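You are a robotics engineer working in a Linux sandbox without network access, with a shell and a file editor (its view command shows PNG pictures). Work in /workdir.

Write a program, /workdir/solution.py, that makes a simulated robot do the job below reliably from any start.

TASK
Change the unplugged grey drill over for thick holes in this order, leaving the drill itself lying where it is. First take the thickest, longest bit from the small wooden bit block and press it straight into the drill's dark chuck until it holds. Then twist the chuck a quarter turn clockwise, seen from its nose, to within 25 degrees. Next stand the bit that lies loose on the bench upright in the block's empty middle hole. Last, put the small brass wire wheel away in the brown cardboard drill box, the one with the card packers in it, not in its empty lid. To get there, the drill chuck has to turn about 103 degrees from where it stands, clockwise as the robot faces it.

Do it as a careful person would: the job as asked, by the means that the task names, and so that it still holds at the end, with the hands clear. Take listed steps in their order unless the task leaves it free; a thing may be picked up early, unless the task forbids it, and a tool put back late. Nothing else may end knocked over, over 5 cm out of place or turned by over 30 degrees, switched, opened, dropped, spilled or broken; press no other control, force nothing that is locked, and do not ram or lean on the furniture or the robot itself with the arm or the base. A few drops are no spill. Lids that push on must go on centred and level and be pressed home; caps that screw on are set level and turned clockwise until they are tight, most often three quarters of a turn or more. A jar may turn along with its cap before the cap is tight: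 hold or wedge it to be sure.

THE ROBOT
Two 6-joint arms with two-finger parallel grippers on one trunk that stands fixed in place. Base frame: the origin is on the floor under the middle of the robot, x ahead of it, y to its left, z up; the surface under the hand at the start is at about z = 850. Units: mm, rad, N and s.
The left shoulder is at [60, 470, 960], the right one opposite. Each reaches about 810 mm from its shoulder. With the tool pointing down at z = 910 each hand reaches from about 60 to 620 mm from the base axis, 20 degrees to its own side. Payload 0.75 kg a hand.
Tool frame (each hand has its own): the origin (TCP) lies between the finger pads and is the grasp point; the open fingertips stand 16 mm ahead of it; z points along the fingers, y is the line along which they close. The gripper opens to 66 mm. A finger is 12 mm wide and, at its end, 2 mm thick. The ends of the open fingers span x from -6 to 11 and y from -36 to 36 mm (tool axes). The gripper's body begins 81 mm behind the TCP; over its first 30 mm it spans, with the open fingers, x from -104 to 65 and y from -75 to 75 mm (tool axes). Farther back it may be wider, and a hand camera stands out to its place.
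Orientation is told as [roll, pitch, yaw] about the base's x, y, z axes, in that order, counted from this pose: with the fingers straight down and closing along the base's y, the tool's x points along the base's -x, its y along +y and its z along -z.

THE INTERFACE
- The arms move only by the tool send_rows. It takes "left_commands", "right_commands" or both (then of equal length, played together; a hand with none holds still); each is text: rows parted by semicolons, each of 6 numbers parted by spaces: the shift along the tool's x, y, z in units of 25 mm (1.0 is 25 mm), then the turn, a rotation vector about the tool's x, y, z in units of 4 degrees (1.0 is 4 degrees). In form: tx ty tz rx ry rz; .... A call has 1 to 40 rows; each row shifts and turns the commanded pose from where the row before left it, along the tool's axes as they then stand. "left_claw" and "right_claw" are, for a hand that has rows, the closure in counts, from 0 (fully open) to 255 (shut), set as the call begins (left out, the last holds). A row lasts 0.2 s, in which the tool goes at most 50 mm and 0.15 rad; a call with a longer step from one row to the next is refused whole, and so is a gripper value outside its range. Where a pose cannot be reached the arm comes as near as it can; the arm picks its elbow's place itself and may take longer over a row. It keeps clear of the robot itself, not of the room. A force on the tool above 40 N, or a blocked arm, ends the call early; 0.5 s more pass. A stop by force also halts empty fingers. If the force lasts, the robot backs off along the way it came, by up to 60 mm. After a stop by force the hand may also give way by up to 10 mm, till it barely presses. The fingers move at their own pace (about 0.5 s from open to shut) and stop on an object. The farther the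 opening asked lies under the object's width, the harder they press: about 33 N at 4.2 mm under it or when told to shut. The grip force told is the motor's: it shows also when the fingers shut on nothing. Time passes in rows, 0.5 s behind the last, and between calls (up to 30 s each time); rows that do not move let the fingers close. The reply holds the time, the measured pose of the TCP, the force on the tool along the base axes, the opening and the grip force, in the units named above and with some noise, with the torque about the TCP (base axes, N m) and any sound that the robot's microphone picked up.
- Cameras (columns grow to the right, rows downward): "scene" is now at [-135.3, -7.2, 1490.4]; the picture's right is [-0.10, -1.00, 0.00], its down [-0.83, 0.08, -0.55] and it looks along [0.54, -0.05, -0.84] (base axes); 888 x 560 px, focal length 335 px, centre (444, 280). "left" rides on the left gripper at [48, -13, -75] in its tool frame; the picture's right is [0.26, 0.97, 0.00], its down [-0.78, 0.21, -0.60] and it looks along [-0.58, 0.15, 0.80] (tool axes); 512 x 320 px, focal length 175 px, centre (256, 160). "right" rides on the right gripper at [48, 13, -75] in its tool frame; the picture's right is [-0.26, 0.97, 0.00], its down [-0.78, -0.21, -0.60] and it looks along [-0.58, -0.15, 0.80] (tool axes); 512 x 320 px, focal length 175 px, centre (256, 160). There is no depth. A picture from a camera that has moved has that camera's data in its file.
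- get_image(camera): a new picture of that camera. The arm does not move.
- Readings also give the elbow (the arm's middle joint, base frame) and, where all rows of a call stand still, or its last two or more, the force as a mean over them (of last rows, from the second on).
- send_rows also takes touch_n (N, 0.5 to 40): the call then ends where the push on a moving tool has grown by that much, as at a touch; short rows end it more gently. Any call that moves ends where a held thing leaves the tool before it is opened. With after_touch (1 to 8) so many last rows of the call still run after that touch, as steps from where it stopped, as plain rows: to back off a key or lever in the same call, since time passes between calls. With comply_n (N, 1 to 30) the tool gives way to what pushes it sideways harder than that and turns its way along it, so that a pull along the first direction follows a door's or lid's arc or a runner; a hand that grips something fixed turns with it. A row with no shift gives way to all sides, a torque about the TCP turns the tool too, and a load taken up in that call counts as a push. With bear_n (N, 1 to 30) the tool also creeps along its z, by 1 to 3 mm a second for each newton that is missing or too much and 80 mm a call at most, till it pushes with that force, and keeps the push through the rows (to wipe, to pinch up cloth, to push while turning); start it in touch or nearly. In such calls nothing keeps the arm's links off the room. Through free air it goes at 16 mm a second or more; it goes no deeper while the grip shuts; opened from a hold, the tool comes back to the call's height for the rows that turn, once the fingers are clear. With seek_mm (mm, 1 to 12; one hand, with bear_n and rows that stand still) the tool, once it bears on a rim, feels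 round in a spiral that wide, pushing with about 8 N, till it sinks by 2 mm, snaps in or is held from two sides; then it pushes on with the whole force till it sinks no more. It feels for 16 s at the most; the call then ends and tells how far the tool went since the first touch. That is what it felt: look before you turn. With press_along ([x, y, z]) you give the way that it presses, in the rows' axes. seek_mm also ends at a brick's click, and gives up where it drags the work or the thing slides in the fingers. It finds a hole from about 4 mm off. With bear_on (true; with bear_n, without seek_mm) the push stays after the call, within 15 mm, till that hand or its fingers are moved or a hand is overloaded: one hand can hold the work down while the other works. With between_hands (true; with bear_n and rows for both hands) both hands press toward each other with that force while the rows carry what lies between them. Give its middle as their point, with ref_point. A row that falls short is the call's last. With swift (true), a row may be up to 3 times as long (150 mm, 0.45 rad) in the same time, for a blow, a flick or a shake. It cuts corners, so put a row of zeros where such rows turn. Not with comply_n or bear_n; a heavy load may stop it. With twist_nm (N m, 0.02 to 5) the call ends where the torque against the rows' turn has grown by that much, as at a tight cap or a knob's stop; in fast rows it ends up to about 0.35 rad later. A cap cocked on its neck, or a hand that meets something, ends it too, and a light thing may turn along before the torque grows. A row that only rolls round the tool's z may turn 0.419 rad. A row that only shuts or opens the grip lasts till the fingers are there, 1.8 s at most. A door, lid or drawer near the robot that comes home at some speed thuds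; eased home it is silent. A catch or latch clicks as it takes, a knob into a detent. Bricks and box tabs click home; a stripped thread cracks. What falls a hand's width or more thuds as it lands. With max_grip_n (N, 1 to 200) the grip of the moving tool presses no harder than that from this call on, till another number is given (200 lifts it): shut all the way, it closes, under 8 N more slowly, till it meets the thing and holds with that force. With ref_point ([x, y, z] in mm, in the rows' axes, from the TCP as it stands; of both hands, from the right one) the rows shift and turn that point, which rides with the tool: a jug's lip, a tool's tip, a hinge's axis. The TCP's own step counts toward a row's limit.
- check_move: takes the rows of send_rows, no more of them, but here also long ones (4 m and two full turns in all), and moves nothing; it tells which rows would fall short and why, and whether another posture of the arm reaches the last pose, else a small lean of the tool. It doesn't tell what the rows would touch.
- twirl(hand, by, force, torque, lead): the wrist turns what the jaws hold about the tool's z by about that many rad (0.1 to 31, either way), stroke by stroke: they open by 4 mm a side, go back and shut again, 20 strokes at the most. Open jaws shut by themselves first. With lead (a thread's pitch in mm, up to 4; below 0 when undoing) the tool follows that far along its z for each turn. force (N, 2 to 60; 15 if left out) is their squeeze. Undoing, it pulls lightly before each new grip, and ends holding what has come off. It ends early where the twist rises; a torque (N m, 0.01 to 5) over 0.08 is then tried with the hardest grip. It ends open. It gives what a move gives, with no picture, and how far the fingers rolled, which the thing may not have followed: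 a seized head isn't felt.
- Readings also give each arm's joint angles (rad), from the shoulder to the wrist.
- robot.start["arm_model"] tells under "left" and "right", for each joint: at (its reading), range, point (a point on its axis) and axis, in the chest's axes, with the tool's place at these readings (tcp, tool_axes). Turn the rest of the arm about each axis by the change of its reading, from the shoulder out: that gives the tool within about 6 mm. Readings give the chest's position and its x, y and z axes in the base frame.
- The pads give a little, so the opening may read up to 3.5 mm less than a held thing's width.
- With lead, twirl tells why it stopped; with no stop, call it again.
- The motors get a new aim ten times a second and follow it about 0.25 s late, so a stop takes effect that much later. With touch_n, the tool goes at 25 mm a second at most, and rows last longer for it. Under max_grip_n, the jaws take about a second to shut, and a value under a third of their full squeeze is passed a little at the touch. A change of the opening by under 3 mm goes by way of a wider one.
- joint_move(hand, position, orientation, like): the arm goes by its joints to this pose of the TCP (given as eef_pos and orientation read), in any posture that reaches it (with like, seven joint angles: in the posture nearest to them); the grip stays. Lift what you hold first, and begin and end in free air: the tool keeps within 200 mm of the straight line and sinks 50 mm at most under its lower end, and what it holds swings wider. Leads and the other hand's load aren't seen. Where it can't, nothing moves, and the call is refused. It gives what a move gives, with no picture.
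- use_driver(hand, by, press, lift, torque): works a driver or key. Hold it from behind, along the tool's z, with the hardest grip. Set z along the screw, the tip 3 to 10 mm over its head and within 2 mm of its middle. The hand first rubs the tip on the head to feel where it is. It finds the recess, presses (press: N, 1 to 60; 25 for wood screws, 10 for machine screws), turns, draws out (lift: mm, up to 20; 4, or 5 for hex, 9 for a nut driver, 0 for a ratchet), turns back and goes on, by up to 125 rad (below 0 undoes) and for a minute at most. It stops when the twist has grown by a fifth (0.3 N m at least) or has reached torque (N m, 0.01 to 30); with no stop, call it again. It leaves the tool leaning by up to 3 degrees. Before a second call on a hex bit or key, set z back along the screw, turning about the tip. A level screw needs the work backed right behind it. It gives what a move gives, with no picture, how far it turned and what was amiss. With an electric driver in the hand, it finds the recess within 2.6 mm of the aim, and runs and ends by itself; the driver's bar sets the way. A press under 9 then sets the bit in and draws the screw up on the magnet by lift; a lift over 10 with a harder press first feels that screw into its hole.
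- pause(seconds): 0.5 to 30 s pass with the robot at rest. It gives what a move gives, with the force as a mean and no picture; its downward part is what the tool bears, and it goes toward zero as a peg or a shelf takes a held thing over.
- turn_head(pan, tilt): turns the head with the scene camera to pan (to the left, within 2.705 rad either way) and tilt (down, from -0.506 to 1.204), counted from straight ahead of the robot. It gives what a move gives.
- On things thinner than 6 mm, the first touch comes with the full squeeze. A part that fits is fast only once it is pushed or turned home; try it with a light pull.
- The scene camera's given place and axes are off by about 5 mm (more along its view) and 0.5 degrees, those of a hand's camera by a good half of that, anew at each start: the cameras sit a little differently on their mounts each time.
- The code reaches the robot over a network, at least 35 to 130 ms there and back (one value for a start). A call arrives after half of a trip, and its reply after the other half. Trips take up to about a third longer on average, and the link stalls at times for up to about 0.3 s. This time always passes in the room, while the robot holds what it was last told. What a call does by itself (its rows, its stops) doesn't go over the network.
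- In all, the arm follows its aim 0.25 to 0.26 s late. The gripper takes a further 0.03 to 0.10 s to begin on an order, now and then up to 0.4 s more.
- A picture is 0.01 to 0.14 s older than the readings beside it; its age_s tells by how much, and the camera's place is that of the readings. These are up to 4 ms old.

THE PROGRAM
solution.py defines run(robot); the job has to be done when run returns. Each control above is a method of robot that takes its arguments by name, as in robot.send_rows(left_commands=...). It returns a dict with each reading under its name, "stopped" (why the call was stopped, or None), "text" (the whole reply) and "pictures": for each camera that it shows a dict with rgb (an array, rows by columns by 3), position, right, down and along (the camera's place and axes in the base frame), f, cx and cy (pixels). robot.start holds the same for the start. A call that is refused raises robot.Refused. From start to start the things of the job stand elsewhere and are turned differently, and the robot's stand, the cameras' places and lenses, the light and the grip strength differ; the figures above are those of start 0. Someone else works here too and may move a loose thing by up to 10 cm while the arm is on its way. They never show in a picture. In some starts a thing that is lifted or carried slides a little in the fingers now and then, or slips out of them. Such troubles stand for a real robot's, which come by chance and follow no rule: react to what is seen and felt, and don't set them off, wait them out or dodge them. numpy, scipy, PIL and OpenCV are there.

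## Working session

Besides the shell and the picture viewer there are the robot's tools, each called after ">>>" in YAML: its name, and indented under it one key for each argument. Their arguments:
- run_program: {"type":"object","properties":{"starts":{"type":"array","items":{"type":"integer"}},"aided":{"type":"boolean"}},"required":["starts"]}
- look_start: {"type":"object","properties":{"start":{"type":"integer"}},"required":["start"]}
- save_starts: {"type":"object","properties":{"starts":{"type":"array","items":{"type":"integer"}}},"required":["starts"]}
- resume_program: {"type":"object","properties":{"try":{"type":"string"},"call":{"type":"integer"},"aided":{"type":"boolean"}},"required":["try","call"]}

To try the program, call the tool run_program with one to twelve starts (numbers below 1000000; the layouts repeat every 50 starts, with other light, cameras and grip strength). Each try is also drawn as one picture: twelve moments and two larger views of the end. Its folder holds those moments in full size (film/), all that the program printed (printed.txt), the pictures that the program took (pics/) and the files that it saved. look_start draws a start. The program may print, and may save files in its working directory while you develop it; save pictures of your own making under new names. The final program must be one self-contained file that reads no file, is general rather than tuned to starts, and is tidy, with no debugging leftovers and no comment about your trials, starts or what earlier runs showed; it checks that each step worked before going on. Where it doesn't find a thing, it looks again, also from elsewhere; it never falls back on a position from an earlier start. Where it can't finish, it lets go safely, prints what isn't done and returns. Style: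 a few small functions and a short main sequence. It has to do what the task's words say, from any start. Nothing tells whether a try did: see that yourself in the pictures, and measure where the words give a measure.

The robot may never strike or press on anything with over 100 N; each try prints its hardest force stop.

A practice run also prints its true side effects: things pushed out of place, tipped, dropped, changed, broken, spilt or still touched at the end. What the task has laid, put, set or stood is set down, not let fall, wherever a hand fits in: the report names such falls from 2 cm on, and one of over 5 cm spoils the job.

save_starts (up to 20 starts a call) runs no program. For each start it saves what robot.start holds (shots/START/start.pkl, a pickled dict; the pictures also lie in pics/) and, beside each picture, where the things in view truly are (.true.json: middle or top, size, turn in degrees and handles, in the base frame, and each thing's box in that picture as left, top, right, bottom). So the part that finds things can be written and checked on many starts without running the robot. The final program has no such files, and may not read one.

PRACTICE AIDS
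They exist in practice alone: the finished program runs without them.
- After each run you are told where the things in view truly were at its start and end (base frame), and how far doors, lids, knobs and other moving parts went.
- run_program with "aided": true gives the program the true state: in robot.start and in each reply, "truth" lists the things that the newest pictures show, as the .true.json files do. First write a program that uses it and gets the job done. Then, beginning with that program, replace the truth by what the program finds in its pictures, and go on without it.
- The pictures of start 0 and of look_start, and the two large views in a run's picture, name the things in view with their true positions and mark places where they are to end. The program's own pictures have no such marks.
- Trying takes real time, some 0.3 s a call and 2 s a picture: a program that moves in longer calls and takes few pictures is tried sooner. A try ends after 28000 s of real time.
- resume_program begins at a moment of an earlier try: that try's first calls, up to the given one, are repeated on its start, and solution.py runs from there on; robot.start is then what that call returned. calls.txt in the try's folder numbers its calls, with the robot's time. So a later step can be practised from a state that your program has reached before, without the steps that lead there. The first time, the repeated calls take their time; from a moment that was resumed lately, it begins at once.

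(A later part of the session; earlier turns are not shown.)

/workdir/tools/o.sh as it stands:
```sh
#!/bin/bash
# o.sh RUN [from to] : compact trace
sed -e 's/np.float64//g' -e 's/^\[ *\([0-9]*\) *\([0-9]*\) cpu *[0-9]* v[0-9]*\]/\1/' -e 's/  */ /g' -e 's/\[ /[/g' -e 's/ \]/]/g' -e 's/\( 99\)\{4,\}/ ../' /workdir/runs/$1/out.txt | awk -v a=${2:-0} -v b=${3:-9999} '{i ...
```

```bash
cd /workdir; cat src/20_view.py src/30_parts.py
```

```text
# ----------------------------------------------------------------- cameras

def proper(axes):
    return Rotation.from_matrix(axes).as_matrix()


def camera_pose(picture):
    axes = np.column_stack([picture["right"], picture["down"], picture["along"]])
    return pose(proper(axes), picture["position"])


def blur(image, sigma):
    return cv2.GaussianBlur(image, None, sigma)


def sample(image, pixels, method=cv2.INTER_LINEAR):
    """The image at these pixels, which come in rows and columns; zero outside of it."""
    return cv2.remap(image, np.float32(pixels), None, method)


class View:
    """A picture with the pose of its camera."""

    def __init__(self, picture, arm=None):
        self.rgb, self.arm, self.f = np.asarray(picture["rgb"]), arm, picture["f"]
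        self.lens = np.array([[self.f, 0, picture["cx"] - 0.5], [0, self.f, picture["cy"] - 0.5], Z])
        self.pose = self.told = camera_pose(picture)
        self.q = arm.read_joints(self.told @ inv(arm.mount)) if arm else None
        self.matches, self.hands = None, {}

    @property
    def place(self):
        return self.pose[:3, 3]

    def project(self, points):
        seen = (np.asarray(points) - self.place) @ self.pose[:3, :3] @ self.lens.T
        return np.where(seen[..., 2:] > 5, seen[..., :2] / np.maximum(seen[..., 2:], 5), -1e3)

    def hit(self, pixels, height=BENCH):
        """Where the rays through these pixels reach the given height."""
        rays = np.insert(np.asarray(pixels, float), 2, 1, axis=-1) @ (self.pose[:3, :3] @ inv(self.lens)).T
        return self.place + rays * (height - self.place[2]) / rays[..., 2:]

    def from_above(self, image, height=BENCH):
        """The image laid onto a level plane, one pixel to a millimetre: columns are x, rows y."""
        plane = np.column_stack([X, Y, np.append(AREA_CORNER, height) - self.place])
        warp = self.lens @ self.pose[:3, :3].T @ plane
        flat = cv2.warpPerspective(image, warp, AREA_SIZE, flags=cv2.INTER_LINEAR | cv2.WARP_INVERSE_MAP)
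        rows, columns = np.ogrid[:AREA_SIZE[1], :AREA_SIZE[0]]
        flat[warp[2, 0] * columns + warp[2, 1] * rows + warp[2, 2] <= 0] = 0
        return flat

    def riding(self, arm):
        """This view as seen from that arm's tool frame."""
        view = copy(self)
        view.free, view.pose = self.free, inv(arm.tool(self.hands[arm][0])) @ self.pose
        return view

    def cover(self, pieces):
        """The pixels that these convex pieces take up."""
        mask = np.zeros(self.rgb.shape[:2], np.uint8)
        for piece in pieces:
            ahead = piece[(piece - self.place) @ self.pose[:3, 2] > 5]
            if len(ahead):
                cv2.fillConvexPoly(mask, cv2.convexHull(np.int32(self.project(ahead).round())), 1)
        return mask

    @cached_property
    def free(self):
        """One where the robot does not hide the room, else zero."""
        hidden = self.cover(piece for arm, state in self.hands.items()
                            for piece in arm.pieces(*state)[:4 if arm is self.arm else None])
        return np.float32(cv2.erode(1 - hidden, np.ones((7, 7)), borderValue=0))

    @property
    @lru_cache(16)
    def shades(self):
        """Lightness and two colour differences, scaled so that edges count alike in all three."""
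        red, green, blue = cv2.split(np.sqrt(np.float32(self.rgb) + 4))
        return cv2.merge([green, 4 * (red - green), 3 * (green - blue)])

    @property
    @lru_cache(16)
    def tints(self):
        """How olive, light, steely and edgy each pixel is, the bench being zero."""
        red, green, blue = cv2.split(blur(np.float32(self.rgb), 0.6))
        edges = norm(np.hypot(*np.gradient(blur(self.shades, 0.6), axis=(0, 1))))
        tints = cv2.merge([25 * (green - (red + blue) / 2) / (red + 15), 2 * np.log(green + 10),
                           8 * (1.08 * green - red) / (blur(red, 8) + 15), 2 * edges / (blur(edges, 4) + 0.2)])
        return tints - np.median(tints[red > 1.4 * blue + 6], axis=0)

    def grain(self):
        """Features of the bench's surface: their places, pixels and descriptors."""
        red, blue = self.rgb[..., 0].astype(float), self.rgb[..., 2]
        brown = cv2.morphologyEx(np.uint8(red > 1.4 * blue + 6), cv2.MORPH_CLOSE, np.ones((3, 3)))
        mask = cv2.erode(self.from_above(brown), np.ones((9, 9)))
        grey = self.from_above(cv2.cvtColor(self.rgb, cv2.COLOR_RGB2GRAY))
        keys, descriptors = cv2.SIFT_create(contrastThreshold=0.01).detectAndCompute(grey, mask)
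        places = np.array([[*(key.pt + AREA_CORNER), BENCH] for key in keys]).reshape(-1, 3)
        return places, self.project(places), descriptors


class Rig:
    """Both arms and the scene camera, calibrated against each other."""

    SCENE_SPREAD = np.repeat([5, 0.01], 3)
    ARM_SPREAD = np.repeat([4, 0.01, 0.015, 0.06, 3, 0.005], 3)

    def __init__(self, robot):
        self.robot, self.sounds = robot, ""
        self.arms = self.left, self.right = Arm(robot, "left", self.call), Arm(robot, "right", self.call)
        self.errors = np.zeros(42)
        self.views = []
        self.reference = self.reference_grain = None

    def call(self, control, **arguments):
        """Works a control, and notes the readings and sounds in its reply."""
        try:
            reply = getattr(self.robot, control)(**arguments)
        except self.robot.Refused as refusal:
            raise Trouble(refusal) from None
        for arm in self.arms:
            if arm.name + "_eef_pos" in reply:
                arm.note(reply)
        self.sounds += reply.get("heard", "")
        return reply

    def scene(self):
        view = View(self.call("get_image", camera="scene")["pictures"]["scene"])
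        if self.reference is None:
            self.reference, self.reference_grain = view, view.grain()
        view.pose = self.reference.pose
        self.keep(view)
        return view

    def look(self, arm):
        self.call("pause", seconds=0.5)
        view = View(self.call("get_image", camera=arm.name)["pictures"][arm.name], arm)
        arm.q, view.pose = view.q, arm.tool(view.q) @ arm.eye()
        self.keep(view)
        if self.match(view):
            self.calibrate()
        return view

    def keep(self, view):
        view.hands = {arm: (arm.q, arm.width) for arm in self.arms}
        self.views.append(view)

    def match(self, view):
        """Pairs the bench's grain in a hand's picture with that in the scene picture."""
        places, pixels, descriptors = view.grain()
        known_places, known_pixels, known = self.reference_grain
        if len(places) < 20:
            return False
        pairs = np.array([(a.queryIdx, a.trainIdx) for a, b in cv2.BFMatcher().knnMatch(descriptors, known, k=2)
                          if a.distance < 0.8 * b.distance
                          and norm(places[a.queryIdx] - known_places[a.trainIdx]) < 120])
        if len(pairs) < 20:
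            return False
        agree = cv2.findHomography(places[pairs[:, 0], :2], known_places[pairs[:, 1], :2], cv2.RANSAC, 1.5)[1]
        pairs = pairs[agree.ravel() > 0]
        if len(pairs) < 20:
            return False
        pairs = pairs[::len(pairs) // 150 + 1]
        view.matches = pixels[pairs[:, 0]], known_pixels[pairs[:, 1]]
        return True

    def assume(self, errors):
        """Places all views by these errors, which count in units of their usual spread."""
        scene = errors[:6] * self.SCENE_SPREAD
        for view in self.views:
            if view.arm is None:
                view.pose = self.reference.told @ pose(turn(scene[3:]), scene[:3])
        for arm, own in (self.left, errors[6:24]), (self.right, errors[24:]):
            arm.errors = own * self.ARM_SPREAD
            views = [view for view in self.views if view.arm is arm]
            if views:
                for view, camera in zip(views, arm.tool(np.array([view.q for view in views])) @ arm.eye()):
                    view.pose = camera

    def calibrate(self):
        def misfit(errors):
            self.assume(errors)
            gaps = [errors]
            for view in self.views:
                if view.matches:
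                    seen = view.hit(view.matches[0])
                    blur = np.hypot(0.4, 0.2 * norm(seen - view.place) ** 2 / (view.place[2] - BENCH) / view.f)
                    gap = (seen - self.reference.hit(view.matches[1]))[:, :2] / blur[:, None]
                    gaps.append((gap / (1 + gap ** 2) ** 0.25).ravel())
            return np.concatenate(gaps)

        self.errors = least_squares(misfit, self.errors, method="lm", ftol=1e-4, max_nfev=1500).x
        self.assume(self.errors)


# ------------------------------------------------------------------- parts

OLIVE, LIGHT, STEELY, EDGY = range(4)
FAINT, CLEAR, STARK = 0.14, 0.22, 0.33  # grades of clearness: the less is known of a place, the more is asked
LYING, LEANING = axes_from(X, Z), axes_from(heading(0, 28 * DEG), Z)
REVERSED = pose(turn(X, np.pi), 0)


def clue(tint, start, end, reach):
    """Seen from above, there is more of this tint along a line than at some reach from it."""
    line = np.linspace(start, end, 6)
    return tint, line, line + reach


def ring_clue(tint, radius, other, squash=1.0, part=(0, 330)):
    ring = heading(np.linspace(*part, 12) * DEG)[:, :2] * (squash, 1)
    return tint, radius * ring, other * ring


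class Part:
    """A thing to be found.

    shapes: groups of convex pieces; the edge of each group shows in a picture.
    rests: the ways it can rest, each as height, axes and clues.
    spread: how far it may be shifted and turned, in its own axes, from where the clues put it.
    fluff: convex pieces that take up room but show no edge.
    """

    def __init__(self, name, shapes, rests, spread, fluff=()):
        self.name, self.shapes, self.rests, self.spread = name, shapes, rests, np.array(spread)
        self.points = np.concatenate([piece for shape in (*shapes, fluff) for piece in shape])
        self.middle = (self.points.min(axis=0) + self.points.max(axis=0)) / 2


def bit(name, radius, length):
    shank, flutes = lathe((0, 0.97 * radius), (-29, 0.97 * radius)), lathe((-29, 0.9 * radius), (3 - length, 0.9 * radius), (-length, 0.3))
    clues = [clue(STEELY, (-4, 0), (8 - length, 0), (0, side * (radius + 3))) for side in (1, -1)]
    clues += [clue(STEELY, (-6, -1), (-16, 1), (22, 0)), clue(STEELY, (6 - length, -1), (16 - length, 1), (-22, 0))]
    part = Part(name, [[shank, flutes]], [(radius, LYING, clues)], (0.3, 3, 4, 0.05, 0.003, 0))
    part.radius, part.length = radius, length
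    return part


def hole(x, side):
    return brick((x - side / 2, x + side / 2), (-side / 2, side / 2), (0, 0))


THICK_BIT, LOOSE_BIT, THIN_BIT = bit("thick bit", 4, 106), bit("loose bit", 3, 94), bit("thin bit", 2, 82)
CHUCK = [lathe((0, 8.7), (6.5, 8.7)), lathe((6.5, 12.1), (15.5, 12.1)), lathe((15.5, 16.7), (43, 16.3))]
DRILL = Part(
    "drill",
    [[*CHUCK, lathe((43, 15), (49, 26.3), (60, 29.7), (110, 34), (200, 34))]],
    [(30, LYING, [*(clue(OLIVE, (56, 22 * side), (150, 27 * side), (0, 16 * side)) for side in (1, -1)),
                  *(clue(STEELY, (6, 2 * side), (38, 10 * side), (0, 16 * side)) for side in (1, -1)),
                  clue(LIGHT, (52, -10), (52, 10), (-16, 0)), clue(STEELY, (195, 0), (190, 85), (45, 0))])],
    (6, 3, 6, 0.04, 0.07, 0))
NOSE = Part("chuck", [CHUCK, [lathe((0, 8.7), (0, 8.7))]], [], (1, 1, 1, 0.005, 0.005, 0))
BLOCK = Part(
    "bit block",
    [[brick((-60, 60), (-20, 20), (-30, 0), 6)], [brick((-60, 60), (-20, 20), (0, 0))], [hole(0, 7)],
     [lathe((0, 1.7), (60, 1.7)) - 42 * X]],
    [(30, np.eye(3), [*(clue(LIGHT, (-52, 14 * side), (52, 14 * side), (0, 16 * side)) for side in (1, -1)),
                      *(clue(LIGHT, (54 * side, -14), (54 * side, 14), (16 * side, 0)) for side in (1, -1)),
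                      clue(OLIVE, (-52, -10), (52, -10), (0, 50))])],
    (4, 4, 0.5, 0.003, 0.003, 0.05))
BRISTLES = [ring_clue(OLIVE, 19, 32, part=(0, 165)), ring_clue(OLIVE, 19, 32, part=(180, 345)),
            ring_clue(OLIVE, 19, 5), ring_clue(STEELY, 7, 32)]
WHEEL = Part(
    "wire wheel",
    [[lathe((3, 13.2), (3, 13.2))], [lathe((3, 13.3), (-4, 13.3)), lathe((-4, 3), (-44, 3))]],
    [(44, np.eye(3), BRISTLES), (5, REVERSED[:3, :3], BRISTLES),
     (23, LEANING, [*(clue(OLIVE, (-4, 16 * side), (4, 20 * side), (0, 15 * side)) for side in (1, -1)),
                    *(clue(STEELY, (-22, 0), (-38, 0), (0, 12 * side)) for side in (1, -1)),
                    ring_clue(OLIVE, 19, 60, squash=0.47)])],
    (3, 3, 2, 0.04, 0.02, 0), [lathe((-2, 24), (2, 24))])
WALLS = np.array([point for point in brick((-104, 104), (-124, 124), (-74, 0), 8)
                  if abs(point[0]) == 104 or abs(point[1]) == 124])
BOX = Part(
    "drill box",
    [[WALLS[WALLS[:, 2] == 0]], [WALLS]],
    [(74, np.eye(3), [*(clue(EDGY, (-90, 124 * side), (90, 124 * side), (0, -10 * side)) for side in (1, -1)),
                      *(clue(EDGY, (104 * side, -110), (104 * side, 110), (-10 * side, 0)) for side in (1, -1))])],
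    (3, 3, 1, 0.003, 0.003, 0.03), [brick((-104, 104), (-124, 124), (-74, -74))])


# ------------------------------------------------------------------ seeing

def chart(views, grid):
    """The tints at these points, from all views, the sharpest counting most."""
    total, weights = 0, 1e-6
    for view in views:
        pixels = view.project(grid)
        sharpness = view.f * (view.place - grid)[..., 2] / norm(view.place - grid) ** 2
        weight = (sample(view.free, pixels) * np.clip(sharpness, 0, 0.5) ** 2)[..., None]
        total, weights = total + weight * sample(view.tints, pixels), weights + weight
    return np.float32(total / weights)


def candidates(part, views, before=(), near=None, count=6):
    """The poses on the bench that best meet the part's clues, leaving out what was there before."""
    found, pad = [], 125
    low, high = ((200, -570), (740, 570)) if near is None else (near[:2] - 170, near[:2] + 170)
    xs, ys = (np.arange(first - 2 * pad, last + 2 * pad, 2) for first, last in zip(low, high))
    for height, axes, clues in part.rests:
        grid = np.stack(np.meshgrid(xs, ys, BENCH + height), axis=-1)[:, :, 0]
        tints = (chart(views, grid) - chart(before, grid)).transpose(2, 0, 1).copy()
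        grid = grid[pad:-pad, pad:-pad]
        windows = np.lib.stride_tricks.sliding_window_view(tints, grid.shape[:2], axis=(1, 2))
        for yaw in np.arange(0, 360, 4) * DEG:
            score = 1
            for tint, *lines in clues:
                more, less = np.int32(np.round(np.array(lines) @ turn(Z, yaw)[:2, :2].T / 2)) + pad
                contrast = sum(np.tanh(windows[tint, a[1], a[0]] - windows[tint, b[1], b[0]]) for a, b in zip(more, less))
                score = score * np.maximum(contrast / len(more), 0)
            best = np.unravel_index(score.argmax(), score.shape)
            found.append((score[best] ** (1 / len(clues)), pose(turn(Z, yaw) @ axes, grid[best])))
    kept = []
    for score, place in sorted(found, key=lambda entry: -entry[0]):
        if all(norm((place - other)[:3, 3]) > 25 or norm(rotvec(place @ inv(other))) > 2.5 for _, other in kept):
            kept.append((score, place))
    return kept[:count]


def tumbles(part, place, eye):
    """Other poses of a fallen part that look much like this one from afar."""
    if part is WHEEL:
        spot = place[:3, 3] + (eye - place[:3, 3]) * (BENCH + 23 - place[2, 3]) / (eye[2] - place[2, 3])
        return pose(turn(Z, np.arange(0, 360, 15) * DEG) @ LEANING, spot)
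    if part not in (THICK_BIT, LOOSE_BIT):
        return []
    ends = apply(place, [0 * Z, -part.length * Z])
    raised = [ends + (eye - ends) * (rise / (eye - ends)[:, 2])[:, None] for rise in product(range(0, 61, 12), repeat=2)]
    return [ahead(pose(axes_from(a - b, Z), (a + b) / 2), part.length / 2) for a, b in raised]


def outline(part, place, view):
    """Points of the part that make its edges in this view, and the edges' normals in the picture."""
    points, normals = [np.zeros((0, 3))], [np.zeros((0, 2))]
    for shape in part.shapes:
        rims = [rim(piece, place, view) for piece in shape]
        for own, (rim_points, rim_normals, _) in enumerate(rims):
            pixels, shown = view.project(apply(place, rim_points)), np.ones(len(rim_points), bool)
            for other, (_, _, sides) in enumerate(rims):
                shown &= other == own or (pixels @ sides[:, :2].T + sides[:, 2]).max(axis=1) > 0.3
            points.append(rim_points[shown])
            normals.append(rim_normals[shown])
    return np.concatenate(points), np.concatenate(normals)


def rim(piece, place, view):
    """Points round a convex piece as the view has it, their normals, and the lines of its sides."""
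    pixels = view.project(apply(place, piece))
    near = np.abs(pixels - view.lens[:2, 2]).max(axis=1) < 900
    if near.sum() < 4:
        return np.zeros((0, 3)), np.zeros((0, 2)), Z[None]
    corners = cv2.convexHull(np.float32(pixels[near]), returnPoints=False).ravel()
    corners = piece[near][[*corners, corners[0]]]
    pixels = view.project(apply(place, corners))
    lengths = norm(np.diff(pixels, axis=0)) + 1e-9
    normals = np.diff(pixels, axis=0)[:, ::-1] * (1, -1) / lengths[:, None]
    along = np.interp(np.arange(0.7, lengths.sum(), 2.5), [0, *lengths.cumsum()], np.arange(len(corners)))
    side = along.astype(int)
    points = corners[side] + (along - side)[:, None] * np.diff(corners, axis=0)[side]
    return points, normals[side], np.column_stack([normals, -(normals * pixels[1:]).sum(axis=1)])


def varied(place, change):
    return place @ pose(turn(change[..., 3:]), change[..., :3])


ACROSS = np.arange(-20, 20.1, 0.25)


def profiles(part, place, view):
    """The picture's edge strength across each outline point, and how these points shift with the pose."""
    points, normals = outline(part, place, view)
    pixels = np.array([view.project(apply(other, points)) for other in varied(place, 1e-4 * np.eye(7, 6))])
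    shifts = ((pixels[:6] - pixels[6]) * normals).sum(axis=-1).T / 1e-4
    lines = pixels[6][:, None] + ACROSS[:, None] * normals[:, None]
    if not len(lines):
        return np.zeros((0, len(ACROSS))), shifts
    sideways = normals[:, None, ::-1] * (1, -1)
    shades = sum(sample(view.shades, lines + step * sideways, cv2.INTER_CUBIC) for step in (-1.5, -0.5, 0.5, 1.5))
    free = sample(view.free, lines)
    slopes = ndimage.gaussian_filter1d(shades, 1.5, axis=1, order=1) * free[..., None]
    edges, reddening = norm(slopes), slopes[..., 1]
    outside = np.roll(ndimage.uniform_filter1d(edges, 12, axis=1), -11, axis=1)
    strength = (1.4 * edges + 0.6 * reddening) / (ndimage.gaussian_filter1d(edges, 6, axis=1) + 2 * outside + 0.6)
    shown = free[:, len(ACROSS) // 2] > 0.5
    return np.where(free > 0.5, strength - 0.35, 0)[shown], shifts[shown]


def climb(score, best, scatter):
    """The peak of a rugged score near best: by drawing ever closer tries, then along each axis."""
    chance = np.random.default_rng(0)
    for _ in range(8):
        tries = chance.multivariate_normal(best, scatter, 300)
        steps = tries[np.argsort(-score(tries))[:25]] - best
        best, scatter = best + steps.mean(axis=0), 0.8 * steps.T @ steps / len(steps) + 0.2 * scatter
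    for axis in np.eye(len(best)):
        tries = best + np.outer(np.linspace(-1.3, 1.3, 81) ** 3, axis)
        best = tries[score(tries).argmax()]
    return best


def fit(part, guess, views, spread=None):
    """The pose near the guess at which the part's outlines lie best on the edges in the views."""
    def score(tries):
        columns = np.clip((tries - change) * spread @ shifts.T * 4 + len(ACROSS) / 2, 0, len(ACROSS) - 1)
        return strength[np.arange(len(strength)), columns.astype(int)].sum(axis=1) - 0.5 * norm(tries) ** 2

    spread, change = part.spread if spread is None else np.array(spread), np.zeros(6)
    for softness, scatter in (8, 1), (3, 0.1), (1, 0.01):
        strength, shifts = map(np.concatenate, zip(*(profiles(part, varied(guess, change * spread), view) for view in views)))
        strength = ndimage.gaussian_filter1d(strength, softness, axis=1)
        change = climb(score, change, scatter * np.eye(6))
    return varied(guess, change * spread)


def clearness(part, place, views):
    """How well the outlines lie on edges: near zero by chance, near one for a true pose."""
    strength = np.concatenate([profiles(part, place, view)[0][:, len(ACROSS) // 2] for view in views])
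    return strength.sum() / (len(strength) + 5)


def right_way_round(part, place, views):
    """A bit's pose or its reverse: the one with the shank where the looks change less along the bit."""
    ends, unrest = (place, ahead(place, -part.length) @ REVERSED), np.zeros(2)
    for view in views:
        across = part.radius * unit(np.cross(place[:3, 2], place[:3, 3] - view.place))
        strips = [view.project(apply(end, span(-4 * Z, -26 * Z, 0.5)) + span(-across, across, 1)[:, None]) for end in ends]
        if all(sample(view.free, strip).min() > 0.5 for strip in strips):
            shades = np.array([sample(view.shades, strip) for strip in strips])
            unrest += norm(ndimage.gaussian_filter1d(shades, 4, axis=2, order=1)).mean(axis=(1, 2))
    if unrest.max() <= 1.2 * unrest.min():
        raise Trouble(f"the ends of the {part.name} cannot be told apart")
    return ends[unrest.argmin()]
```

```bash
cd /workdir; cat src/40_room.py src/90_main.py
```

```text
# -------------------------------------------------------------------- room

class Room(Rig):
    """What is known of the things on the bench, and how the hands get about among them."""

    PARK = (250, 450, 0, 0, 0)
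    SURVEY = [(330, 400, 0, 20, 0), (460, 380, -60, 0, 20), (480, 230, -170, 20, 0), (390, 80, -150, 15, 0),
              (290, 200, -110, -15, -15), (280, 50, -30, -10, 0), (330, 250, 30, 0, -20)]
    SIGHT = axes_from(Z - 0.15 * X, X)  # where a hand's camera sees past its fingers

    def __init__(self, robot):
        super().__init__(robot)
        self.places, self.seated, self.before = {}, set(), None
        self.bare = self.clutter = self.cord = np.zeros((0, 3))
        self.front = self.twisted = 0
        self.chance = np.random.default_rng(0)

    def other(self, arm):
        return self.left if arm is self.right else self.right

    def high_pose(self, arm, x, y, yaw, pitch, roll):
        """A pose well above the bench, mirrored for the right arm."""
        side = 1 if arm is self.left else -1
        axes = Rotation.from_euler("xyz", [side * roll, pitch, side * yaw], degrees=True).as_matrix()
        return pose(axes @ Arm.FINGERS_DOWN, (x, side * y, BENCH + 225))

    def obstacles(self, arm, but=None):
        other = self.other(arm)
        things = self.points_of(set(self.places) - {but})
        load = [apply(other.tool(), piece) for piece in other.load()]
        return cKDTree(np.concatenate([self.clutter, self.cord, *things, *load, *other.pieces(other.q, other.width)]))

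    def clearances(self, pieces, tools, obstacles):
        """How far each piece of a hand is from the obstacles and the bench, at each of these poses."""
        result = []
        for piece in pieces:
            points = piece @ tools[:, :3, :3].transpose(0, 2, 1) + tools[:, None, :3, 3]
            bench = np.maximum(points[..., 2] - BENCH, self.front - points[..., 0])
            result.append(np.minimum(obstacles.query(points, distance_upper_bound=50)[0], bench).min(axis=1))
        return np.array(result)

    def choose(self, options, opening=None, but=None):
        """Of options (cost, arm, poses, ...) the one that is cheapest, with reach and clearance counted in."""
        obstacles = {arm: self.obstacles(arm, but) for arm in self.arms}
        ranked = []
        for cost, arm, tools, *rest in options:
            q = arm.joints(np.array(tools))
            slack = arm.slack(q).min()
            if slack > 0.02 and np.abs(np.diff(q, axis=0)).max(initial=0) < 1:
                strain = 3 * max(1 - slack / 0.3, 0) ** 2 + 0.1 * norm(q[0] - arm.q)
                ranked.append((cost + strain, arm, np.array(tools), *rest))
        least, best = 150, None
        for cost, arm, tools, *rest in sorted(ranked, key=lambda option: option[0]):
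            if cost < least:
                pieces = arm.hand(opening or arm.width) + arm.load()
                cost += 10 * np.exp(-self.clearances(pieces, tools, obstacles[arm]).min(axis=1) / 6).sum()
            if cost < least:
                least, best = cost, (arm, tools, *rest)
        if best is None:
            raise Trouble("no pose is both within reach and clear")
        return best

    def travel(self, arm, goal):
        """Goes to the goal by the joints, the shoulder raised on the way as needed; if stopped, a little way back."""
        obstacles, pieces = self.obstacles(arm), arm.hand(arm.width) + arm.load()
        start, end, up = arm.q, arm.joints(goal), -np.eye(6)[1]
        least, best = np.inf, None
        for first, last in sorted(product((0, 0.12, 0.25, 0.45), repeat=2), key=sum):
            path, cost = arm.path([start + first * up, end + last * up, end]), first + last
            if cost < least:
                cost += 5 * np.exp(-self.clearances(pieces, arm.tool(path), obstacles).min(axis=0)[:-1] / 10).sum()
            if cost < least:
                least, best = cost, path
        try:
            arm.follow(best)
        except Trouble:
            arm.follow(np.array([start, *best[:norm(best - arm.q).argmin()]])[:-4:-1])
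            raise

    def park(self, arm):
        self.travel(arm, self.high_pose(arm, *self.PARK))

    def survey(self):
        """Looks over the whole bench with all three cameras."""
        for arm in self.arms:
            self.park(arm)
            arm.relax()
        self.call("turn_head", pan=0, tilt=0.9)
        views = [self.scene()]
        for arm in self.arms:
            for stop in self.SURVEY:
                arm.follow(arm.path([arm.joints(self.high_pose(arm, *stop))]))
                views.append(self.look(arm))
            self.park(arm)
        if min(sum(view.arm is arm for view in self.views if view.matches) for arm in self.arms) < 4:
            raise Trouble("the bench's grain cannot be made out")
        self.bare = np.concatenate([view.hit(view.matches[0]) for view in self.views if view.matches])
        self.front = np.percentile(self.bare[:, 0], 0.3) - 20
        return views

    def points_of(self, parts):
        return [apply(place, part.points) for part, place in self.places.items() if part in parts]

    def remoteness(self, points, parts=()):
        """How far the points are, seen from above, from bare bench or from these parts."""
        return cKDTree(np.concatenate([self.bare, *self.points_of(parts)])[:, :2]).query(points[:, :2])[0]

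    def map_clutter(self):
        """Takes whatever is far from both bare bench and known things to be tall clutter."""
        cells = brick((self.front + 50, 900), (-850, 850), (BENCH, BENCH + 200), 25)
        unknown = cells[self.remoteness(cells, self.places) > 75]
        self.clutter = cells[cKDTree(unknown).query(cells)[0] < 45]

    def map_cord(self):
        """Finds the cells of space that look like cord from every side."""
        grid = np.float32(np.mgrid[200:800:5, -600:400:5, BENCH + 5:BENCH + 200:5].transpose(1, 2, 3, 0))
        thin = empty = 0
        for view in self.views:
            likeness = cv2.dilate(np.minimum(blur(view.tints[..., OLIVE], 0.7), view.tints[..., STEELY] + 0.3), None)
            narrow = likeness - cv2.morphologyEx(likeness, cv2.MORPH_OPEN, np.ones((17, 17)))
            pixels = view.project(grid.reshape(len(grid), -1, 3))
            empty = empty + sample(view.free * np.clip(2.5 * (1 - likeness), 0, 1), pixels)
            thin = thin + sample(view.free * (narrow > 0.7), pixels)
        cord = ((thin > 2.5) & (empty < 0.95)).reshape(grid.shape[:3])
        strands = ndimage.label(ndimage.binary_dilation(cord), np.ones((3, 3, 3)))[0]
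        cord = grid[cord & (np.bincount(strands[cord], minlength=strands.max() + 1) > 60)[strands]]
        things = cKDTree(np.concatenate([self.clutter, *self.points_of(self.places)]))
        self.cord = cord[(things.query(cord)[0] > 10) & (self.remoteness(cord, [DRILL]) < 60)]

    def inspect(self, arm, point, distance, count=2, taken=(), elevations=(50, 65, 80)):
        """Looks at a point from several sides, other than those already taken."""
        views, taken = [], list(taken)
        for _ in range(count):
            options = []
            for azimuth, elevation, spin in product(range(0, 360, 30), elevations, range(10, 360, 45)):
                side = heading(azimuth * DEG, elevation * DEG)
                axes = axes_from(-side, heading(spin * DEG)) @ self.SIGHT.T
                alike = sum(np.exp(-3 * norm(side - other) ** 2) for other in taken)
                options.append((2 * alike + 0.2 * self.chance.random(), arm, [pose(axes, point + distance * side - axes @ arm.mount[:3, 3])]))
            self.travel(arm, self.choose(options)[1][0])
            views.append(self.look(arm))
            taken.append(unit(views[-1].place - point))
        return views

    def search(self, part, views, guesses, spread=None):
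        """Notes the part at the place that these views show best, of guesses that come with a score."""
        self.places.pop(part, None)
        others = cKDTree(np.concatenate([self.clutter, *self.points_of(self.places)]))
        most = 0.45 * CLEAR
        for score, guess in guesses:
            points = apply(guess, part.points)
            shown = sum(sample(view.free, view.project(points[None])).mean() for view in views)
            if score > most and shown > 0.7 * len(views[:2]) and self.remoteness(points, [BOX]).min() < 40:
                place = fit(part, guess, views, spread)
                score *= clearness(part, place, views)
                if score > most and np.median(others.query(apply(place, part.points))[0]) > 3:
                    most, self.places[part] = score, place
        return part in self.places

    def search_near(self, part, views):
        """Looks for the part round its last place, be it moved or fallen."""
        last = self.places[part]
        spot = apply(last, part.middle)
        if self.search(part, views, candidates(part, views, near=spot)) and self.confirm(part, views, least=STARK):
            return
        fallen = [(0.7, guess) for guess in tumbles(part, last, self.reference.place)]
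        fallen += [(score, guess) for view in views for score, place in candidates(part, [view], near=spot)
                   for guess in tumbles(part, place, view.place)]
        self.search(part, views, fallen, (4, 4, 6, 0.07, 0.06, 0))

    def confirm(self, part, views, spread=None, least=CLEAR):
        """Refines the part's place, and tells whether the views, the last of them too, show it there."""
        place = fit(part, self.places[part], views, spread)
        seen = min(clearness(part, place, views), 1.5 * clearness(part, place, views[-1:])) > least
        if seen:
            self.places[part] = place
        return seen

    def locate(self, part, arm, distance=190, count=2, least=CLEAR):
        """Finds the part from close by: near where it was last, else where the scene has changed, else anywhere."""
        for attempt in range(6):
            if attempt in (2, 4):
                views, before = ([self.overview()], [self.before]) if attempt == 2 else (self.survey(), [])
                self.search(part, views, candidates(part, views, before))
            if part in self.places:
                views = self.inspect(arm, apply(self.places[part], part.middle), distance, count)
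                if self.confirm(part, views, least=least if attempt < 4 else CLEAR):
                    return views
                if attempt % 2 == 0:
                    self.search_near(part, views)
        raise Trouble(f"the {part.name} is nowhere to be seen")

    def overview(self):
        for arm in self.arms:
            self.park(arm)
        return self.scene()



# ------------------------------------------------------------------- steps

def look_round(room):
    """look over the bench"""
    views = room.survey()
    for part in DRILL, BLOCK, LOOSE_BIT, WHEEL, BOX:
        room.search(part, views, candidates(part, views))
    room.map_clutter()
    room.map_cord()


def chuck_thick_bit(room):
    """press the thick bit into the chuck"""
    if THICK_BIT not in room.seated:
        if room.right.held is not THICK_BIT:
            take_thick_bit(room)
        insert_thick_bit(room)
    check_seated(room, THICK_BIT)


def twist_chuck(room):
    """twist the chuck a quarter turn"""
    for _ in range(8):
        if room.twisted > TWIST - 6 * DEG:
            return check_seated(room, THICK_BIT)
        twist_stroke(room)
    raise Trouble("the chuck does not turn")


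def stand_loose_bit(room):
    """stand the loose bit in the block's middle hole"""
    if LOOSE_BIT not in room.seated:
        if room.right.held is not LOOSE_BIT:
            take_lying_bit(room, LOOSE_BIT)
        insert_loose_bit(room)
    check_seated(room, LOOSE_BIT)
    room.park(room.right)


def box_wheel(room):
    """put the wire wheel in the drill box"""
    arm = room.left
    if arm.held is not WHEEL:
        views = room.locate(WHEEL, arm, least=STARK)
        if in_box(room, WHEEL):
            return
        take_wheel(room, views)
    room.locate(BOX, arm, 280)
    box = room.places[BOX]
    set_down(room, arm, [apply(box, (-np.sign(box[0, 0]) * x, y, -71)) for x in (28, 45) for y in (-30, 0, 30)])
    room.locate(WHEEL, arm)
    if not in_box(room, WHEEL):
        raise Trouble("the wire wheel is not in the box")


def clear_hands(room):
    """get the hands clear"""
    for arm in room.arms:
        back_off(room, arm)
        if arm.held:
            set_down(room, arm, room.chance.choice(room.bare[room.bare[:, 0] > room.front + 100], 25))
        room.park(arm)


def back_off(room, arm):
    """Frees a hand from whatever it touches. What it still holds it keeps; what it lost is sought under it."""
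    if arm.held and arm.width < 2:
        place, (height, axes, _) = arm.tool() @ arm.hold, arm.held.rests[-1]
        room.places[arm.held] = pose(turn(Z, np.arctan2(*place[1::-1, 2])) @ axes, (*place[:2, 3], BENCH + height))
        arm.grip(20)
    if arm.tool()[2, 3] > BENCH + 120:
        return
    if not arm.held:
        arm.grip(min(arm.width + 20, 66))
        arm.withdraw()
        return
    if arm.held in SEATS:
        arm.move(ahead(arm.tool() @ arm.hold, -20) @ inv(arm.hold), 4)
    arm.move(shifted(arm.tool(), 30 * Z))


def attempt(step, room, times=8):
    for count in range(times):
        try:
            for arm in room.arms if count else ():
                back_off(room, arm)
            step(room)
            room.before = room.scene()
            return True
        except Trouble as trouble:
            print(f"Trying to {step.__doc__}: {trouble}")
    return False


def run(robot):
    room = Room(robot)
    steps = [look_round, chuck_thick_bit, twist_chuck, stand_loose_bit, box_wheel]
    while steps and attempt(steps[0], room):
        steps.pop(0)
    if not attempt(clear_hands, room):
        steps.append(clear_hands)
    print("Not done: " + "; ".join(step.__doc__ for step in steps) if steps else "The job is done.")
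```

```bash
cd /workdir; cat src/50_job.py; cat exp/e10.py exp/trace.py
```

```text
# --------------------------------------------------------------------- job

PADS = np.array([2.7, 0, 4])  # the middle of the finger pads
FINGERTIPS = np.array([0.8, 0, 13])
HOLE_DEPTH, CHUCK_DEPTH = 22, 13
TWIST = 93 * DEG
SEATS = {THICK_BIT: (DRILL, ahead(np.eye(4), CHUCK_DEPTH)), LOOSE_BIT: (BLOCK, ahead(REVERSED, HOLE_DEPTH))}


def bit_hold(point, slant, reach):
    """A bit through this point of the tool, its shank slanted from the fingers toward the camera."""
    shank = turn(Y, slant * DEG) @ Z
    return pose(axes_from(shank, -Z), point + reach * shank)


def take(room, arm, part, views, holds, width):
    """Picks up a part by the best of these holds, each a cost and the part's pose in the tool frame."""
    opening, options = width + 16, []
    for cost, hold in holds:
        goal = room.places[part] @ inv(hold)
        options.append((cost, arm, [ahead(goal, -APPROACH), ahead(goal, -20), goal, shifted(goal, 40 * Z)], hold))
    _, way, hold = room.choose(options, opening, but=part)
    arm.grip(opening)
    room.travel(arm, way[0])
    if not room.confirm(part, [*views, room.look(arm)], (0.5, 0.5, 0.5, 0.01, 0.01, 0), FAINT):
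        raise Trouble(f"the {part.name} is no longer where it was")
    goal = room.places[part] @ inv(hold)
    arm.move(ahead(goal, -6))
    arm.settle(goal, FINGERTIPS, 0.7, 6)
    if not width - 4 < arm.grip(0) < width:
        raise Trouble(f"the fingers missed the {part.name}")
    arm.held, arm.hold = part, pose(axes_from(hold[:3, 2], -Z), hold[:3, 3])
    del room.places[part]
    arm.move(shifted(arm.tool(), 40 * Z), 5)


def set_down(room, arm, spots):
    """Lays down what the hand holds at the best of these spots."""
    part, opening, options = arm.held, min(arm.width + 18, 66), []
    points = np.concatenate(arm.hand(opening)[:2] + arm.load())
    for spot, yaw, pitch, (_, axes, _) in product(spots, range(0, 360, 15), (0, 20, -20), part.rests[-2:]):
        goal = pose(turn(Z, yaw * DEG) @ turn(Y, pitch * DEG) @ axes, spot) @ inv(arm.hold)
        goal[2, 3] += spot[2] - apply(goal, points)[:, 2].min()
        tools = [shifted(goal, 100 * Z), shifted(goal, 50 * Z), goal, ahead(goal, -APPROACH)]
        options.append((abs(pitch - 5) / 10 + room.chance.random(), arm, tools))
    _, (above, _, goal, _) = room.choose(options, opening)
    room.travel(arm, above)
    arm.move(shifted(goal, 6 * Z))
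    arm.settle(goal, PADS, 1, 3)
    if norm(arm.gap(goal, PADS)) > 8:
        raise Trouble(f"something is in the way of the {part.name}")
    room.places[part] = goal @ arm.hold
    arm.grip(opening)
    arm.withdraw()


def take_lying_bit(room, part):
    views = room.locate(part, room.right, 170, least=STARK)
    room.places[part] = right_way_round(part, room.places[part], views)
    holds = [(slant / 8, bit_hold(FINGERTIPS, slant, reach)) for slant, reach in ((50, 56), (50, 50), (60, 50), (70, 45))]
    take(room, room.right, part, views, holds, 2 * part.radius)


def standing(bit, block, x, views):
    """How clearly a bit is seen to stand in the hole at this x of the block, and its pose."""
    place = fit(bit, ahead(block @ shifted(REVERSED, x * X), HOLE_DEPTH), views, (0.3, 0.3, 0.3, 0.02, 0.02, 0))
    return clearness(bit, place, views), place


def take_thick_bit(room):
    """Takes the thick bit from the block, at the other end from the thin one, or else from the bench."""
    views = room.locate(BLOCK, room.right, 230, 3)
    room.places[BLOCK] = max(room.places[BLOCK], ahead(room.places[BLOCK], 0, np.pi), key=lambda block:
                             standing(THICK_BIT, block, 42, views)[0] + standing(THIN_BIT, block, -42, views)[0])
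    score, place = standing(THICK_BIT, room.places[BLOCK], 42, views)
    if score < FAINT:
        return take_lying_bit(room, THICK_BIT)
    room.places[THICK_BIT] = place
    room.map_cord()
    holds = [(cost, ahead(bit_hold(PADS, 50, reach), 0, spin * DEG))
             for reach, cost in ((55, 0), (70, 2), (85, 4)) for spin in range(0, 360, 10)]
    take(room, room.right, THICK_BIT, views, holds, 8)


def take_wheel(room, views):
    """Takes the wheel by its shank if that points up, else by its rim, slanted so that it can be laid down."""
    spins = np.arange(0, 360, 20) * DEG
    if room.places[WHEEL][2, 2] < -0.5:
        holds = [(slant / 20, ahead(bit_hold(PADS, slant, 22), 0, spin)) for slant in (15, 35) for spin in spins]
        return take(room, room.left, WHEEL, views, holds, 6)
    holds = [(cost, pose(turn(Y, slant * DEG), PADS) @ ahead(REVERSED, 0, spin))
             for slant, cost in ((-60, 2), (-42, 0), (45, 0), (60, 2)) for spin in spins]
    take(room, room.left, WHEEL, views, holds, 50)


def in_box(room, part):
    return BOX in room.places and all(np.abs((inv(room.places[BOX]) @ room.places[part])[:2, 3]) < (100, 120))


def gauge(room, count):
    """Measures with both hands' cameras just how the bit sits in the right hand."""
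    arm = room.right
    arm.relax()
    views, shank = [room.look(arm)], arm.tool() @ arm.hold
    axis, point = shank[:3, 2], shank[:3, 3]
    sight = axes_from(axis, views[0].place - point)[:, 0]
    views += room.inspect(room.left, point, 145, count, 2 * [sight, -sight] + 3 * [axis, -axis], (25, 40, 55))
    riding = [view.riding(arm) for view in views]
    for spread in (5, 2, 8, 0.04, 0.1, 0), (1, 1, 2, 0.02, 0.02, 0):
        arm.hold = fit(arm.held, arm.hold, riding, spread)
    if clearness(arm.held, arm.hold, riding) < CLEAR:
        raise Trouble(f"the {arm.held.name} is not to be made out in the hand")


def check_seated(room, part):
    """Makes sure by sight that a bit sits at full depth in its holder."""
    holder, seat = SEATS[part]
    room.places[part] = room.places[holder] @ seat
    for _ in range(3):
        views = room.inspect(room.right, apply(room.places[part], -28 * Z), 190)
        if not room.confirm(holder, views):
            del room.places[part]
            views = room.locate(holder, room.right, 230)
        room.places[part] = room.places[holder] @ seat
        if room.confirm(part, views, (0.5, 0.5, 2, 0.025, 0.025, 0), FAINT):
            return
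    room.seated.remove(part)
    raise Trouble(f"the {part.name} does not sit in the {holder.name}")


def at_mouth(arm, mouth, spin, depth, forward=4, lean=0, aside=0):
    """The tool pose for a bit that leans to the x side of a hole's mouth, by the leading point of its end."""
    leading = mouth @ pose(turn(Y, -lean * DEG), (forward, aside, depth))
    return leading @ pose(turn(Z, spin), -arm.held.radius * X) @ inv(arm.hold)


def sight_mouth(room, slide=0):
    """Measures chuck and bit with both hands' cameras, and tells where the bit's end is in the chuck's axes."""
    arm = room.right
    views = [room.look(arm), room.look(room.left)]
    if not room.confirm(DRILL, views, (1.5, 4, 4, 0.02, 0.01, 0)):
        raise Trouble("the drill is no longer where it was")
    room.places[DRILL] = fit(NOSE, room.places[DRILL], views)
    arm.hold = fit(arm.held, arm.hold, [view.riding(arm) for view in views], (2, 1, slide, 0.015, 0.04, 0))
    return apply(inv(room.places[DRILL]) @ arm.tool(), arm.tip)


def find_mouth(room, roll):
    """Sets the edge of the leaning bit lightly into the chuck's mouth and draws it up till its end slips in."""
    arm, aside = room.right, 0
    for _ in range(6):
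        sight_mouth(room, slide=4)
        chuck = room.places[DRILL]
        arm.move(at_mouth(arm, chuck, roll, -4, 2.5, 9, aside), 4)
        arm.settle(at_mouth(arm, chuck, roll, -1.5, 2.5, 9, aside), arm.tip, 0.5, 8)
        for forward, sway in (2.5, 0), (4, 0), (5.5, 1), (5.5, -1), (4.5, 0):
            arm.press(at_mouth(arm, chuck, roll, 3, forward, 9, aside + sway), arm.tip, forward / 6 * chuck[:3, 2])
        _, miss, depth = sight_mouth(room)
        if depth > 2.2:
            return depth
        aside = np.clip(aside - miss / 2, -1.5, 1.5)
        arm.move(shifted(arm.tool(), -8 * chuck[:3, 2]), 2)
    raise Trouble("the thick bit does not find the chuck's mouth")


def press_home(room, roll, depth):
    """Straightens the bit and presses it in, ever harder till it snaps, unless the drill gives way."""
    arm, start = room.right, room.places[DRILL]
    lean, force = 9, 1
    while "snap" not in room.sounds:
        chuck, lean = room.places[DRILL], max(lean - 3, 0)
        if force > 20 or not 1.5 < depth < CHUCK_DEPTH + 5 or (inv(start) @ chuck)[2, 3] > 6:
            raise Trouble("the thick bit does not go home in the chuck")
        arm.press(at_mouth(arm, chuck, roll, depth + 2, lean=lean), arm.tip, force * chuck[:3, 2])
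        before, depth = depth, sight_mouth(room)[2]
        force += 1 if depth < before + 0.7 and not lean else 0.2


def insert_thick_bit(room):
    """Brings the bit in the right hand home in the chuck and lets go."""
    arm = room.right
    room.locate(DRILL, room.left, 240)
    room.park(room.left)
    stops = (-20, 6, 9), (3, 5, 9), (CHUCK_DEPTH,)
    _, way, roll = room.choose([((roll - 0.5) ** 2, arm, [at_mouth(arm, room.places[DRILL], roll, *stop) for stop in stops], roll)
                                for roll in np.arange(0, 50, 5) * DEG])
    room.travel(arm, way[0])
    gauge(room, 1)
    room.sounds = ""
    press_home(room, roll, find_mouth(room, roll))
    room.seated.add(THICK_BIT)
    arm.grip(28)
    room.park(room.left)
    arm.withdraw()


def chuck_grip(drill, roll, lean, camera):
    """The fingers across the chuck, rolled clockwise from above, the camera behind (1) or before it (-1)."""
    axes = turn(Z, roll * DEG) @ turn(Y, lean * DEG) @ axes_from(-X, camera * Z)
    return drill @ pose(axes, 28 * Z - axes @ (PADS + 3 * Z))


def plan_stroke(room):
    """The grip on the chuck and the angle of the longest handy stroke toward the whole twist."""
    rest, options = (TWIST - room.twisted) / DEG, []
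    for strokes, first, lean, camera in product(range(1, max(round(rest / 25), 1) + 1), range(-40, 30, 5), (5, 18, 30), (1, -1)):
        last = first + rest / strokes
        if last < 60:
            grips = [chuck_grip(room.places[DRILL], roll, lean, camera) for roll in np.linspace(first, last, 3)]
            tools = [ahead(grips[0], -APPROACH), *grips, ahead(grips[-1], -APPROACH)]
            options.append((2 * strokes + abs(first + last) / 100, room.right, tools, (first, lean, camera), (last - first) * DEG))
    return room.choose(options, 46)[2:]


def twist_stroke(room):
    arm = room.right
    grip, angle = plan_stroke(room)
    arm.grip(46)
    room.travel(arm, ahead(chuck_grip(room.places[DRILL], *grip), -APPROACH))
    if not room.confirm(DRILL, [room.look(arm)], (0.3, 3, 3, 0.03, 0.003, 0)):
        return check_seated(room, THICK_BIT)
    drill = room.places[DRILL]
    arm.move(ahead(chuck_grip(drill, *grip), -3))
    arm.settle(chuck_grip(drill, *grip), PADS, 1.2, 4)
    if not 28 < arm.grip(0, 8) < 37:
        raise Trouble("the fingers missed the chuck")
    start = arm.tool()
    arc = np.array([about(drill[:3, 3], turn(drill[:3, 2], part)) @ start for part in span(0, angle, 0.05)[1:]])
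    try:
        arm.follow(arm.joints(arc))
    finally:
        room.twisted += rotvec(arm.tool() @ inv(start)) @ drill[:3, 2]
    arm.grip(46)
    arm.withdraw()


def check_hold(arm, view):
    """Raises if the view shows that the bit has slid since it was gauged."""
    riding = view.riding(arm)
    now = fit(arm.held, arm.hold, [riding], (0.5, 1, 4, 0.015, 0.01, 0))
    if norm(riding.project(now[:3, 3]) - riding.project(arm.tip)) > 3.5:
        raise Trouble(f"the {arm.held.name} has slid in the fingers")


def find_hole(room, corner, spin):
    """Dips the edge of the leaning bit into the middle hole and draws it to a corner; tells where the mouth is."""
    arm = room.right
    for aside in 0, 1.2, -1.2:
        mouth = ahead(REVERSED, 0, corner) @ pose(np.eye(3), aside * Y)
        arm.move(at_mouth(arm, room.places[BLOCK] @ mouth, spin, -9, 1.5, 20))
        arm.settle(at_mouth(arm, room.places[BLOCK] @ mouth, spin, -6, 1.5, 20), arm.tip, 1.5, 4)
        view = room.look(arm)
        check_hold(arm, view)
        if not room.confirm(BLOCK, [view], (1.5, 1.5, 0.1, 0.001, 0.001, 0.02)):
            raise Trouble("the block is no longer where it was")
        mouth = room.places[BLOCK] @ mouth
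        arm.settle(at_mouth(arm, mouth, spin, -2, 1.5, 20), arm.tip, 0.6, 10)
        for depth, forward in (1.8, 1.5), (2.2, 3), (2.6, 5), (3, 6.5), (4.5, 6.5):
            arm.settle(at_mouth(arm, mouth, spin, depth, forward, 20), arm.tip, 0.8, 2)
        if arm.gap(at_mouth(arm, mouth, spin, 3, 6.5, 20), arm.tip)[2] > 0:
            return mouth
    raise Trouble("the loose bit does not find the hole")


def insert_loose_bit(room):
    """Brings the bit in the right hand to the bottom of the middle hole and lets go."""
    arm = room.right
    shown = [(z / 50, arm, [ahead(pose(LYING, (room.front + x, y, BENCH + z)), 0, 30 * DEG) @ inv(arm.hold)])
             for x, y, z in product((120, 160), (-200, -140, -80), (50, 90, 130))]
    room.travel(arm, room.choose(shown)[1][0])
    gauge(room, 2)
    room.park(room.left)
    room.locate(BLOCK, arm, 230)
    options = []
    for corner, spin in product(np.arange(0, 360, 15) * DEG, repeat=2):
        mouth = ahead(room.places[BLOCK] @ REVERSED, 0, corner)
        tools = [at_mouth(arm, mouth, spin, *stop) for stop in ((-35, 0, 20), (4, 6, 20), (HOLE_DEPTH - 3, 6.5))]
        off_corner, off_crosswise = np.cos(2 * corner), np.cos(spin)  # the fingers hold the bit stiffly only crosswise
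        options.append((5 * off_corner ** 2 + 6 * abs(off_crosswise), arm, [*tools, ahead(tools[-1], -APPROACH)], corner, spin))
    _, tools, corner, spin = room.choose(options, 20)
    room.travel(arm, tools[0])
    mouth = find_hole(room, corner, spin)
    for depth in 9, HOLE_DEPTH - 3:
        goal = at_mouth(arm, mouth, spin, depth, 6.5)
        arm.move(goal, 6)
        arm.settle(goal, arm.tip, 2, 3)
        if arm.gap(goal, arm.tip)[2] < -4:
            raise Trouble("the loose bit does not sink into the hole")
    room.seated.add(LOOSE_BIT)
    arm.grip(20)
    arm.withdraw()


def main(rec):
    from rec import layout
    print("layout",layout(rec))
    real_run(rec)
real_run=run
LIMIT=5000


# ======================= dev tracing (not part of the program) =======================
import sys;sys.path.insert(0,'/workdir/lib')
import devtrace
run=devtrace.install(globals())
```

```bash
cd /workdir; ls runs | tail -8; ls runs/027_start68; tools/o.sh 027_start68 200 | tail -80
```

```text
026_start38
026_start40
027_start52
027_start58
027_start65
027_start68
027_start91
027_start94
calls.txt
film
film.png
log.pkl
out.txt
pics
printed.txt
solution.py
207 fit#42 loose bit [43.8 0.3 47.6] d [1.2 0.3 -0.8] c 0.63 [0.63 0.56 0.6] err [-4.4 -2.6 0.2]
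207 fit#43 loose bit [43.8 0.3 47.7] d [-0.1 0. 0.1] c 0.63 [0.63 0.57 0.58] err [-4.3 -2.9 0.3]
214 fit#44 bit block [408.9 -79.1 880.2] d [-0.9 -0.2 0.1] c 0.65 [0.55 0.72] err [-4.1 -3.1 0.2]
214 choose insert_loose_bit right clear [8 4 35 24 18 99 44 99 0] q [0.47 0.73 1.17 0.86 1.34 -1.79] 2.36 5.24
214 travel right clear [99 .. 39 10]
217 settle right 1 [0.5 -0.3 0.] drill [413 -76 865] 13.0 0
219 fit#45 loose bit [44.1 0.5 48.] d [-0.1 0.2 0.4] c 0.42 [0.42] err [-4.3 -2. 0.1]
219 fit#46 bit block [409.5 -79.1 880.] d [0.6 -0.1 -0.2] c 0.43 [0.43] err [-3.5 -3.1 -0.]
222 settle right 3 [0.4 -0.1 0.3] drill [413 -76 865] 13.0 0
223 settle right 1 [0.2 -0.2 -0.3] drill [413 -76 865] 13.0 0
224 settle right 1 [-0.4 -0.2 -0.] drill [414 -76 865] 13.0 0
225 settle right 1 [-0.4 -0.1 -0.6] drill [413 -76 865] 13.0 0
227 settle right 2 [-0.6 -0.4 -0.8] drill [412 -77 865] 13.0 0
228 settle right 1 [-0. -0.5 -0.6] drill [411 -78 865] 13.0 0
230 settle right 1 [-0.4 0.2 0.3] drill [411 -79 865] 13.0 0
232 settle right 1 [0.6 0.3 1.7] drill [411 -79 865] 13.0 0
234 let go right drill [388 32 884] -94.8 electric [495 65 877] -1.0 11 twisted 93.1
240 fit#47 bit block [406.9 -81.8 879.8] d [-3.1 -2.1 -0.1] c 0.57 [0.49 0.65] err [-4.1 -2.8 -0.2]
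240 fit#48 loose bit [406.9 -81.8 857.7] d [0. -0. 0.1] c 0.40 [0.37 0.39] err [-4.2 -2.9 -0.3]
241 DONE stand_loose_bit thick [319 34 884] 89.0 90 drill [388 32 884] -94.8 medium [411 -79 905] -177.0 0 drill [411 -79 865] 13.0 0 wire [257 243 87
248 fit#49 wire wheel [254.4 241. 894.] d [-0. 0.3 0.1] c 0.56 [0.67 0.43] err [-2.6 -1.6 0.]
248 choose take left clear [31 32 56 57 81 47 99 99] q [-1.33 0.25 1.95 0.78 1.32 0.93]
 [call 250 heard: thud, thud, thud, thud]
252 fit#50 wire wheel [254.2 240.9 894.] d [-0.1 -0.1 0.] c 0.33 [0.67 0.43 -0.12] err [47.4 -312.7 36.]
Trying to put the wire wheel in the drill box: the wire wheel is no longer where it was
254 let go left drill [388 32 884] -94.8 electric [495 65 877] -1.0 11 twisted 93.1
260 fit#51 wire wheel [249. 242.3 894.1] d [-5. 2.4 0.1] c -0.00 [-0.04 0.04] err [42.1 -311.3 36.1]
260 search wire wheel nothing of 6
260 search wire wheel nothing of 312
263 fit#52 wire wheel [728. -67.9 872.8] d [0. 0. -0.] c 0.28 [0.28] err [538.3 -618.3 25.5]
Trying to put the wire wheel in the drill box: no pose is both within reach and clear
Trying to put the wire wheel in the drill box: no pose is both within reach and clear
Trying to put the wire wheel in the drill box: no pose is both within reach and clear
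Trying to put the wire wheel in the drill box: no pose is both within reach and clear
Trying to put the wire wheel in the drill box: no pose is both within reach and clear
Trying to put the wire wheel in the drill box: no pose is both within reach and clear
Trying to put the wire wheel in the drill box: no pose is both within reach and clear
Not done: put the wire wheel in the drill box
266 END real 616 s rss 513
```

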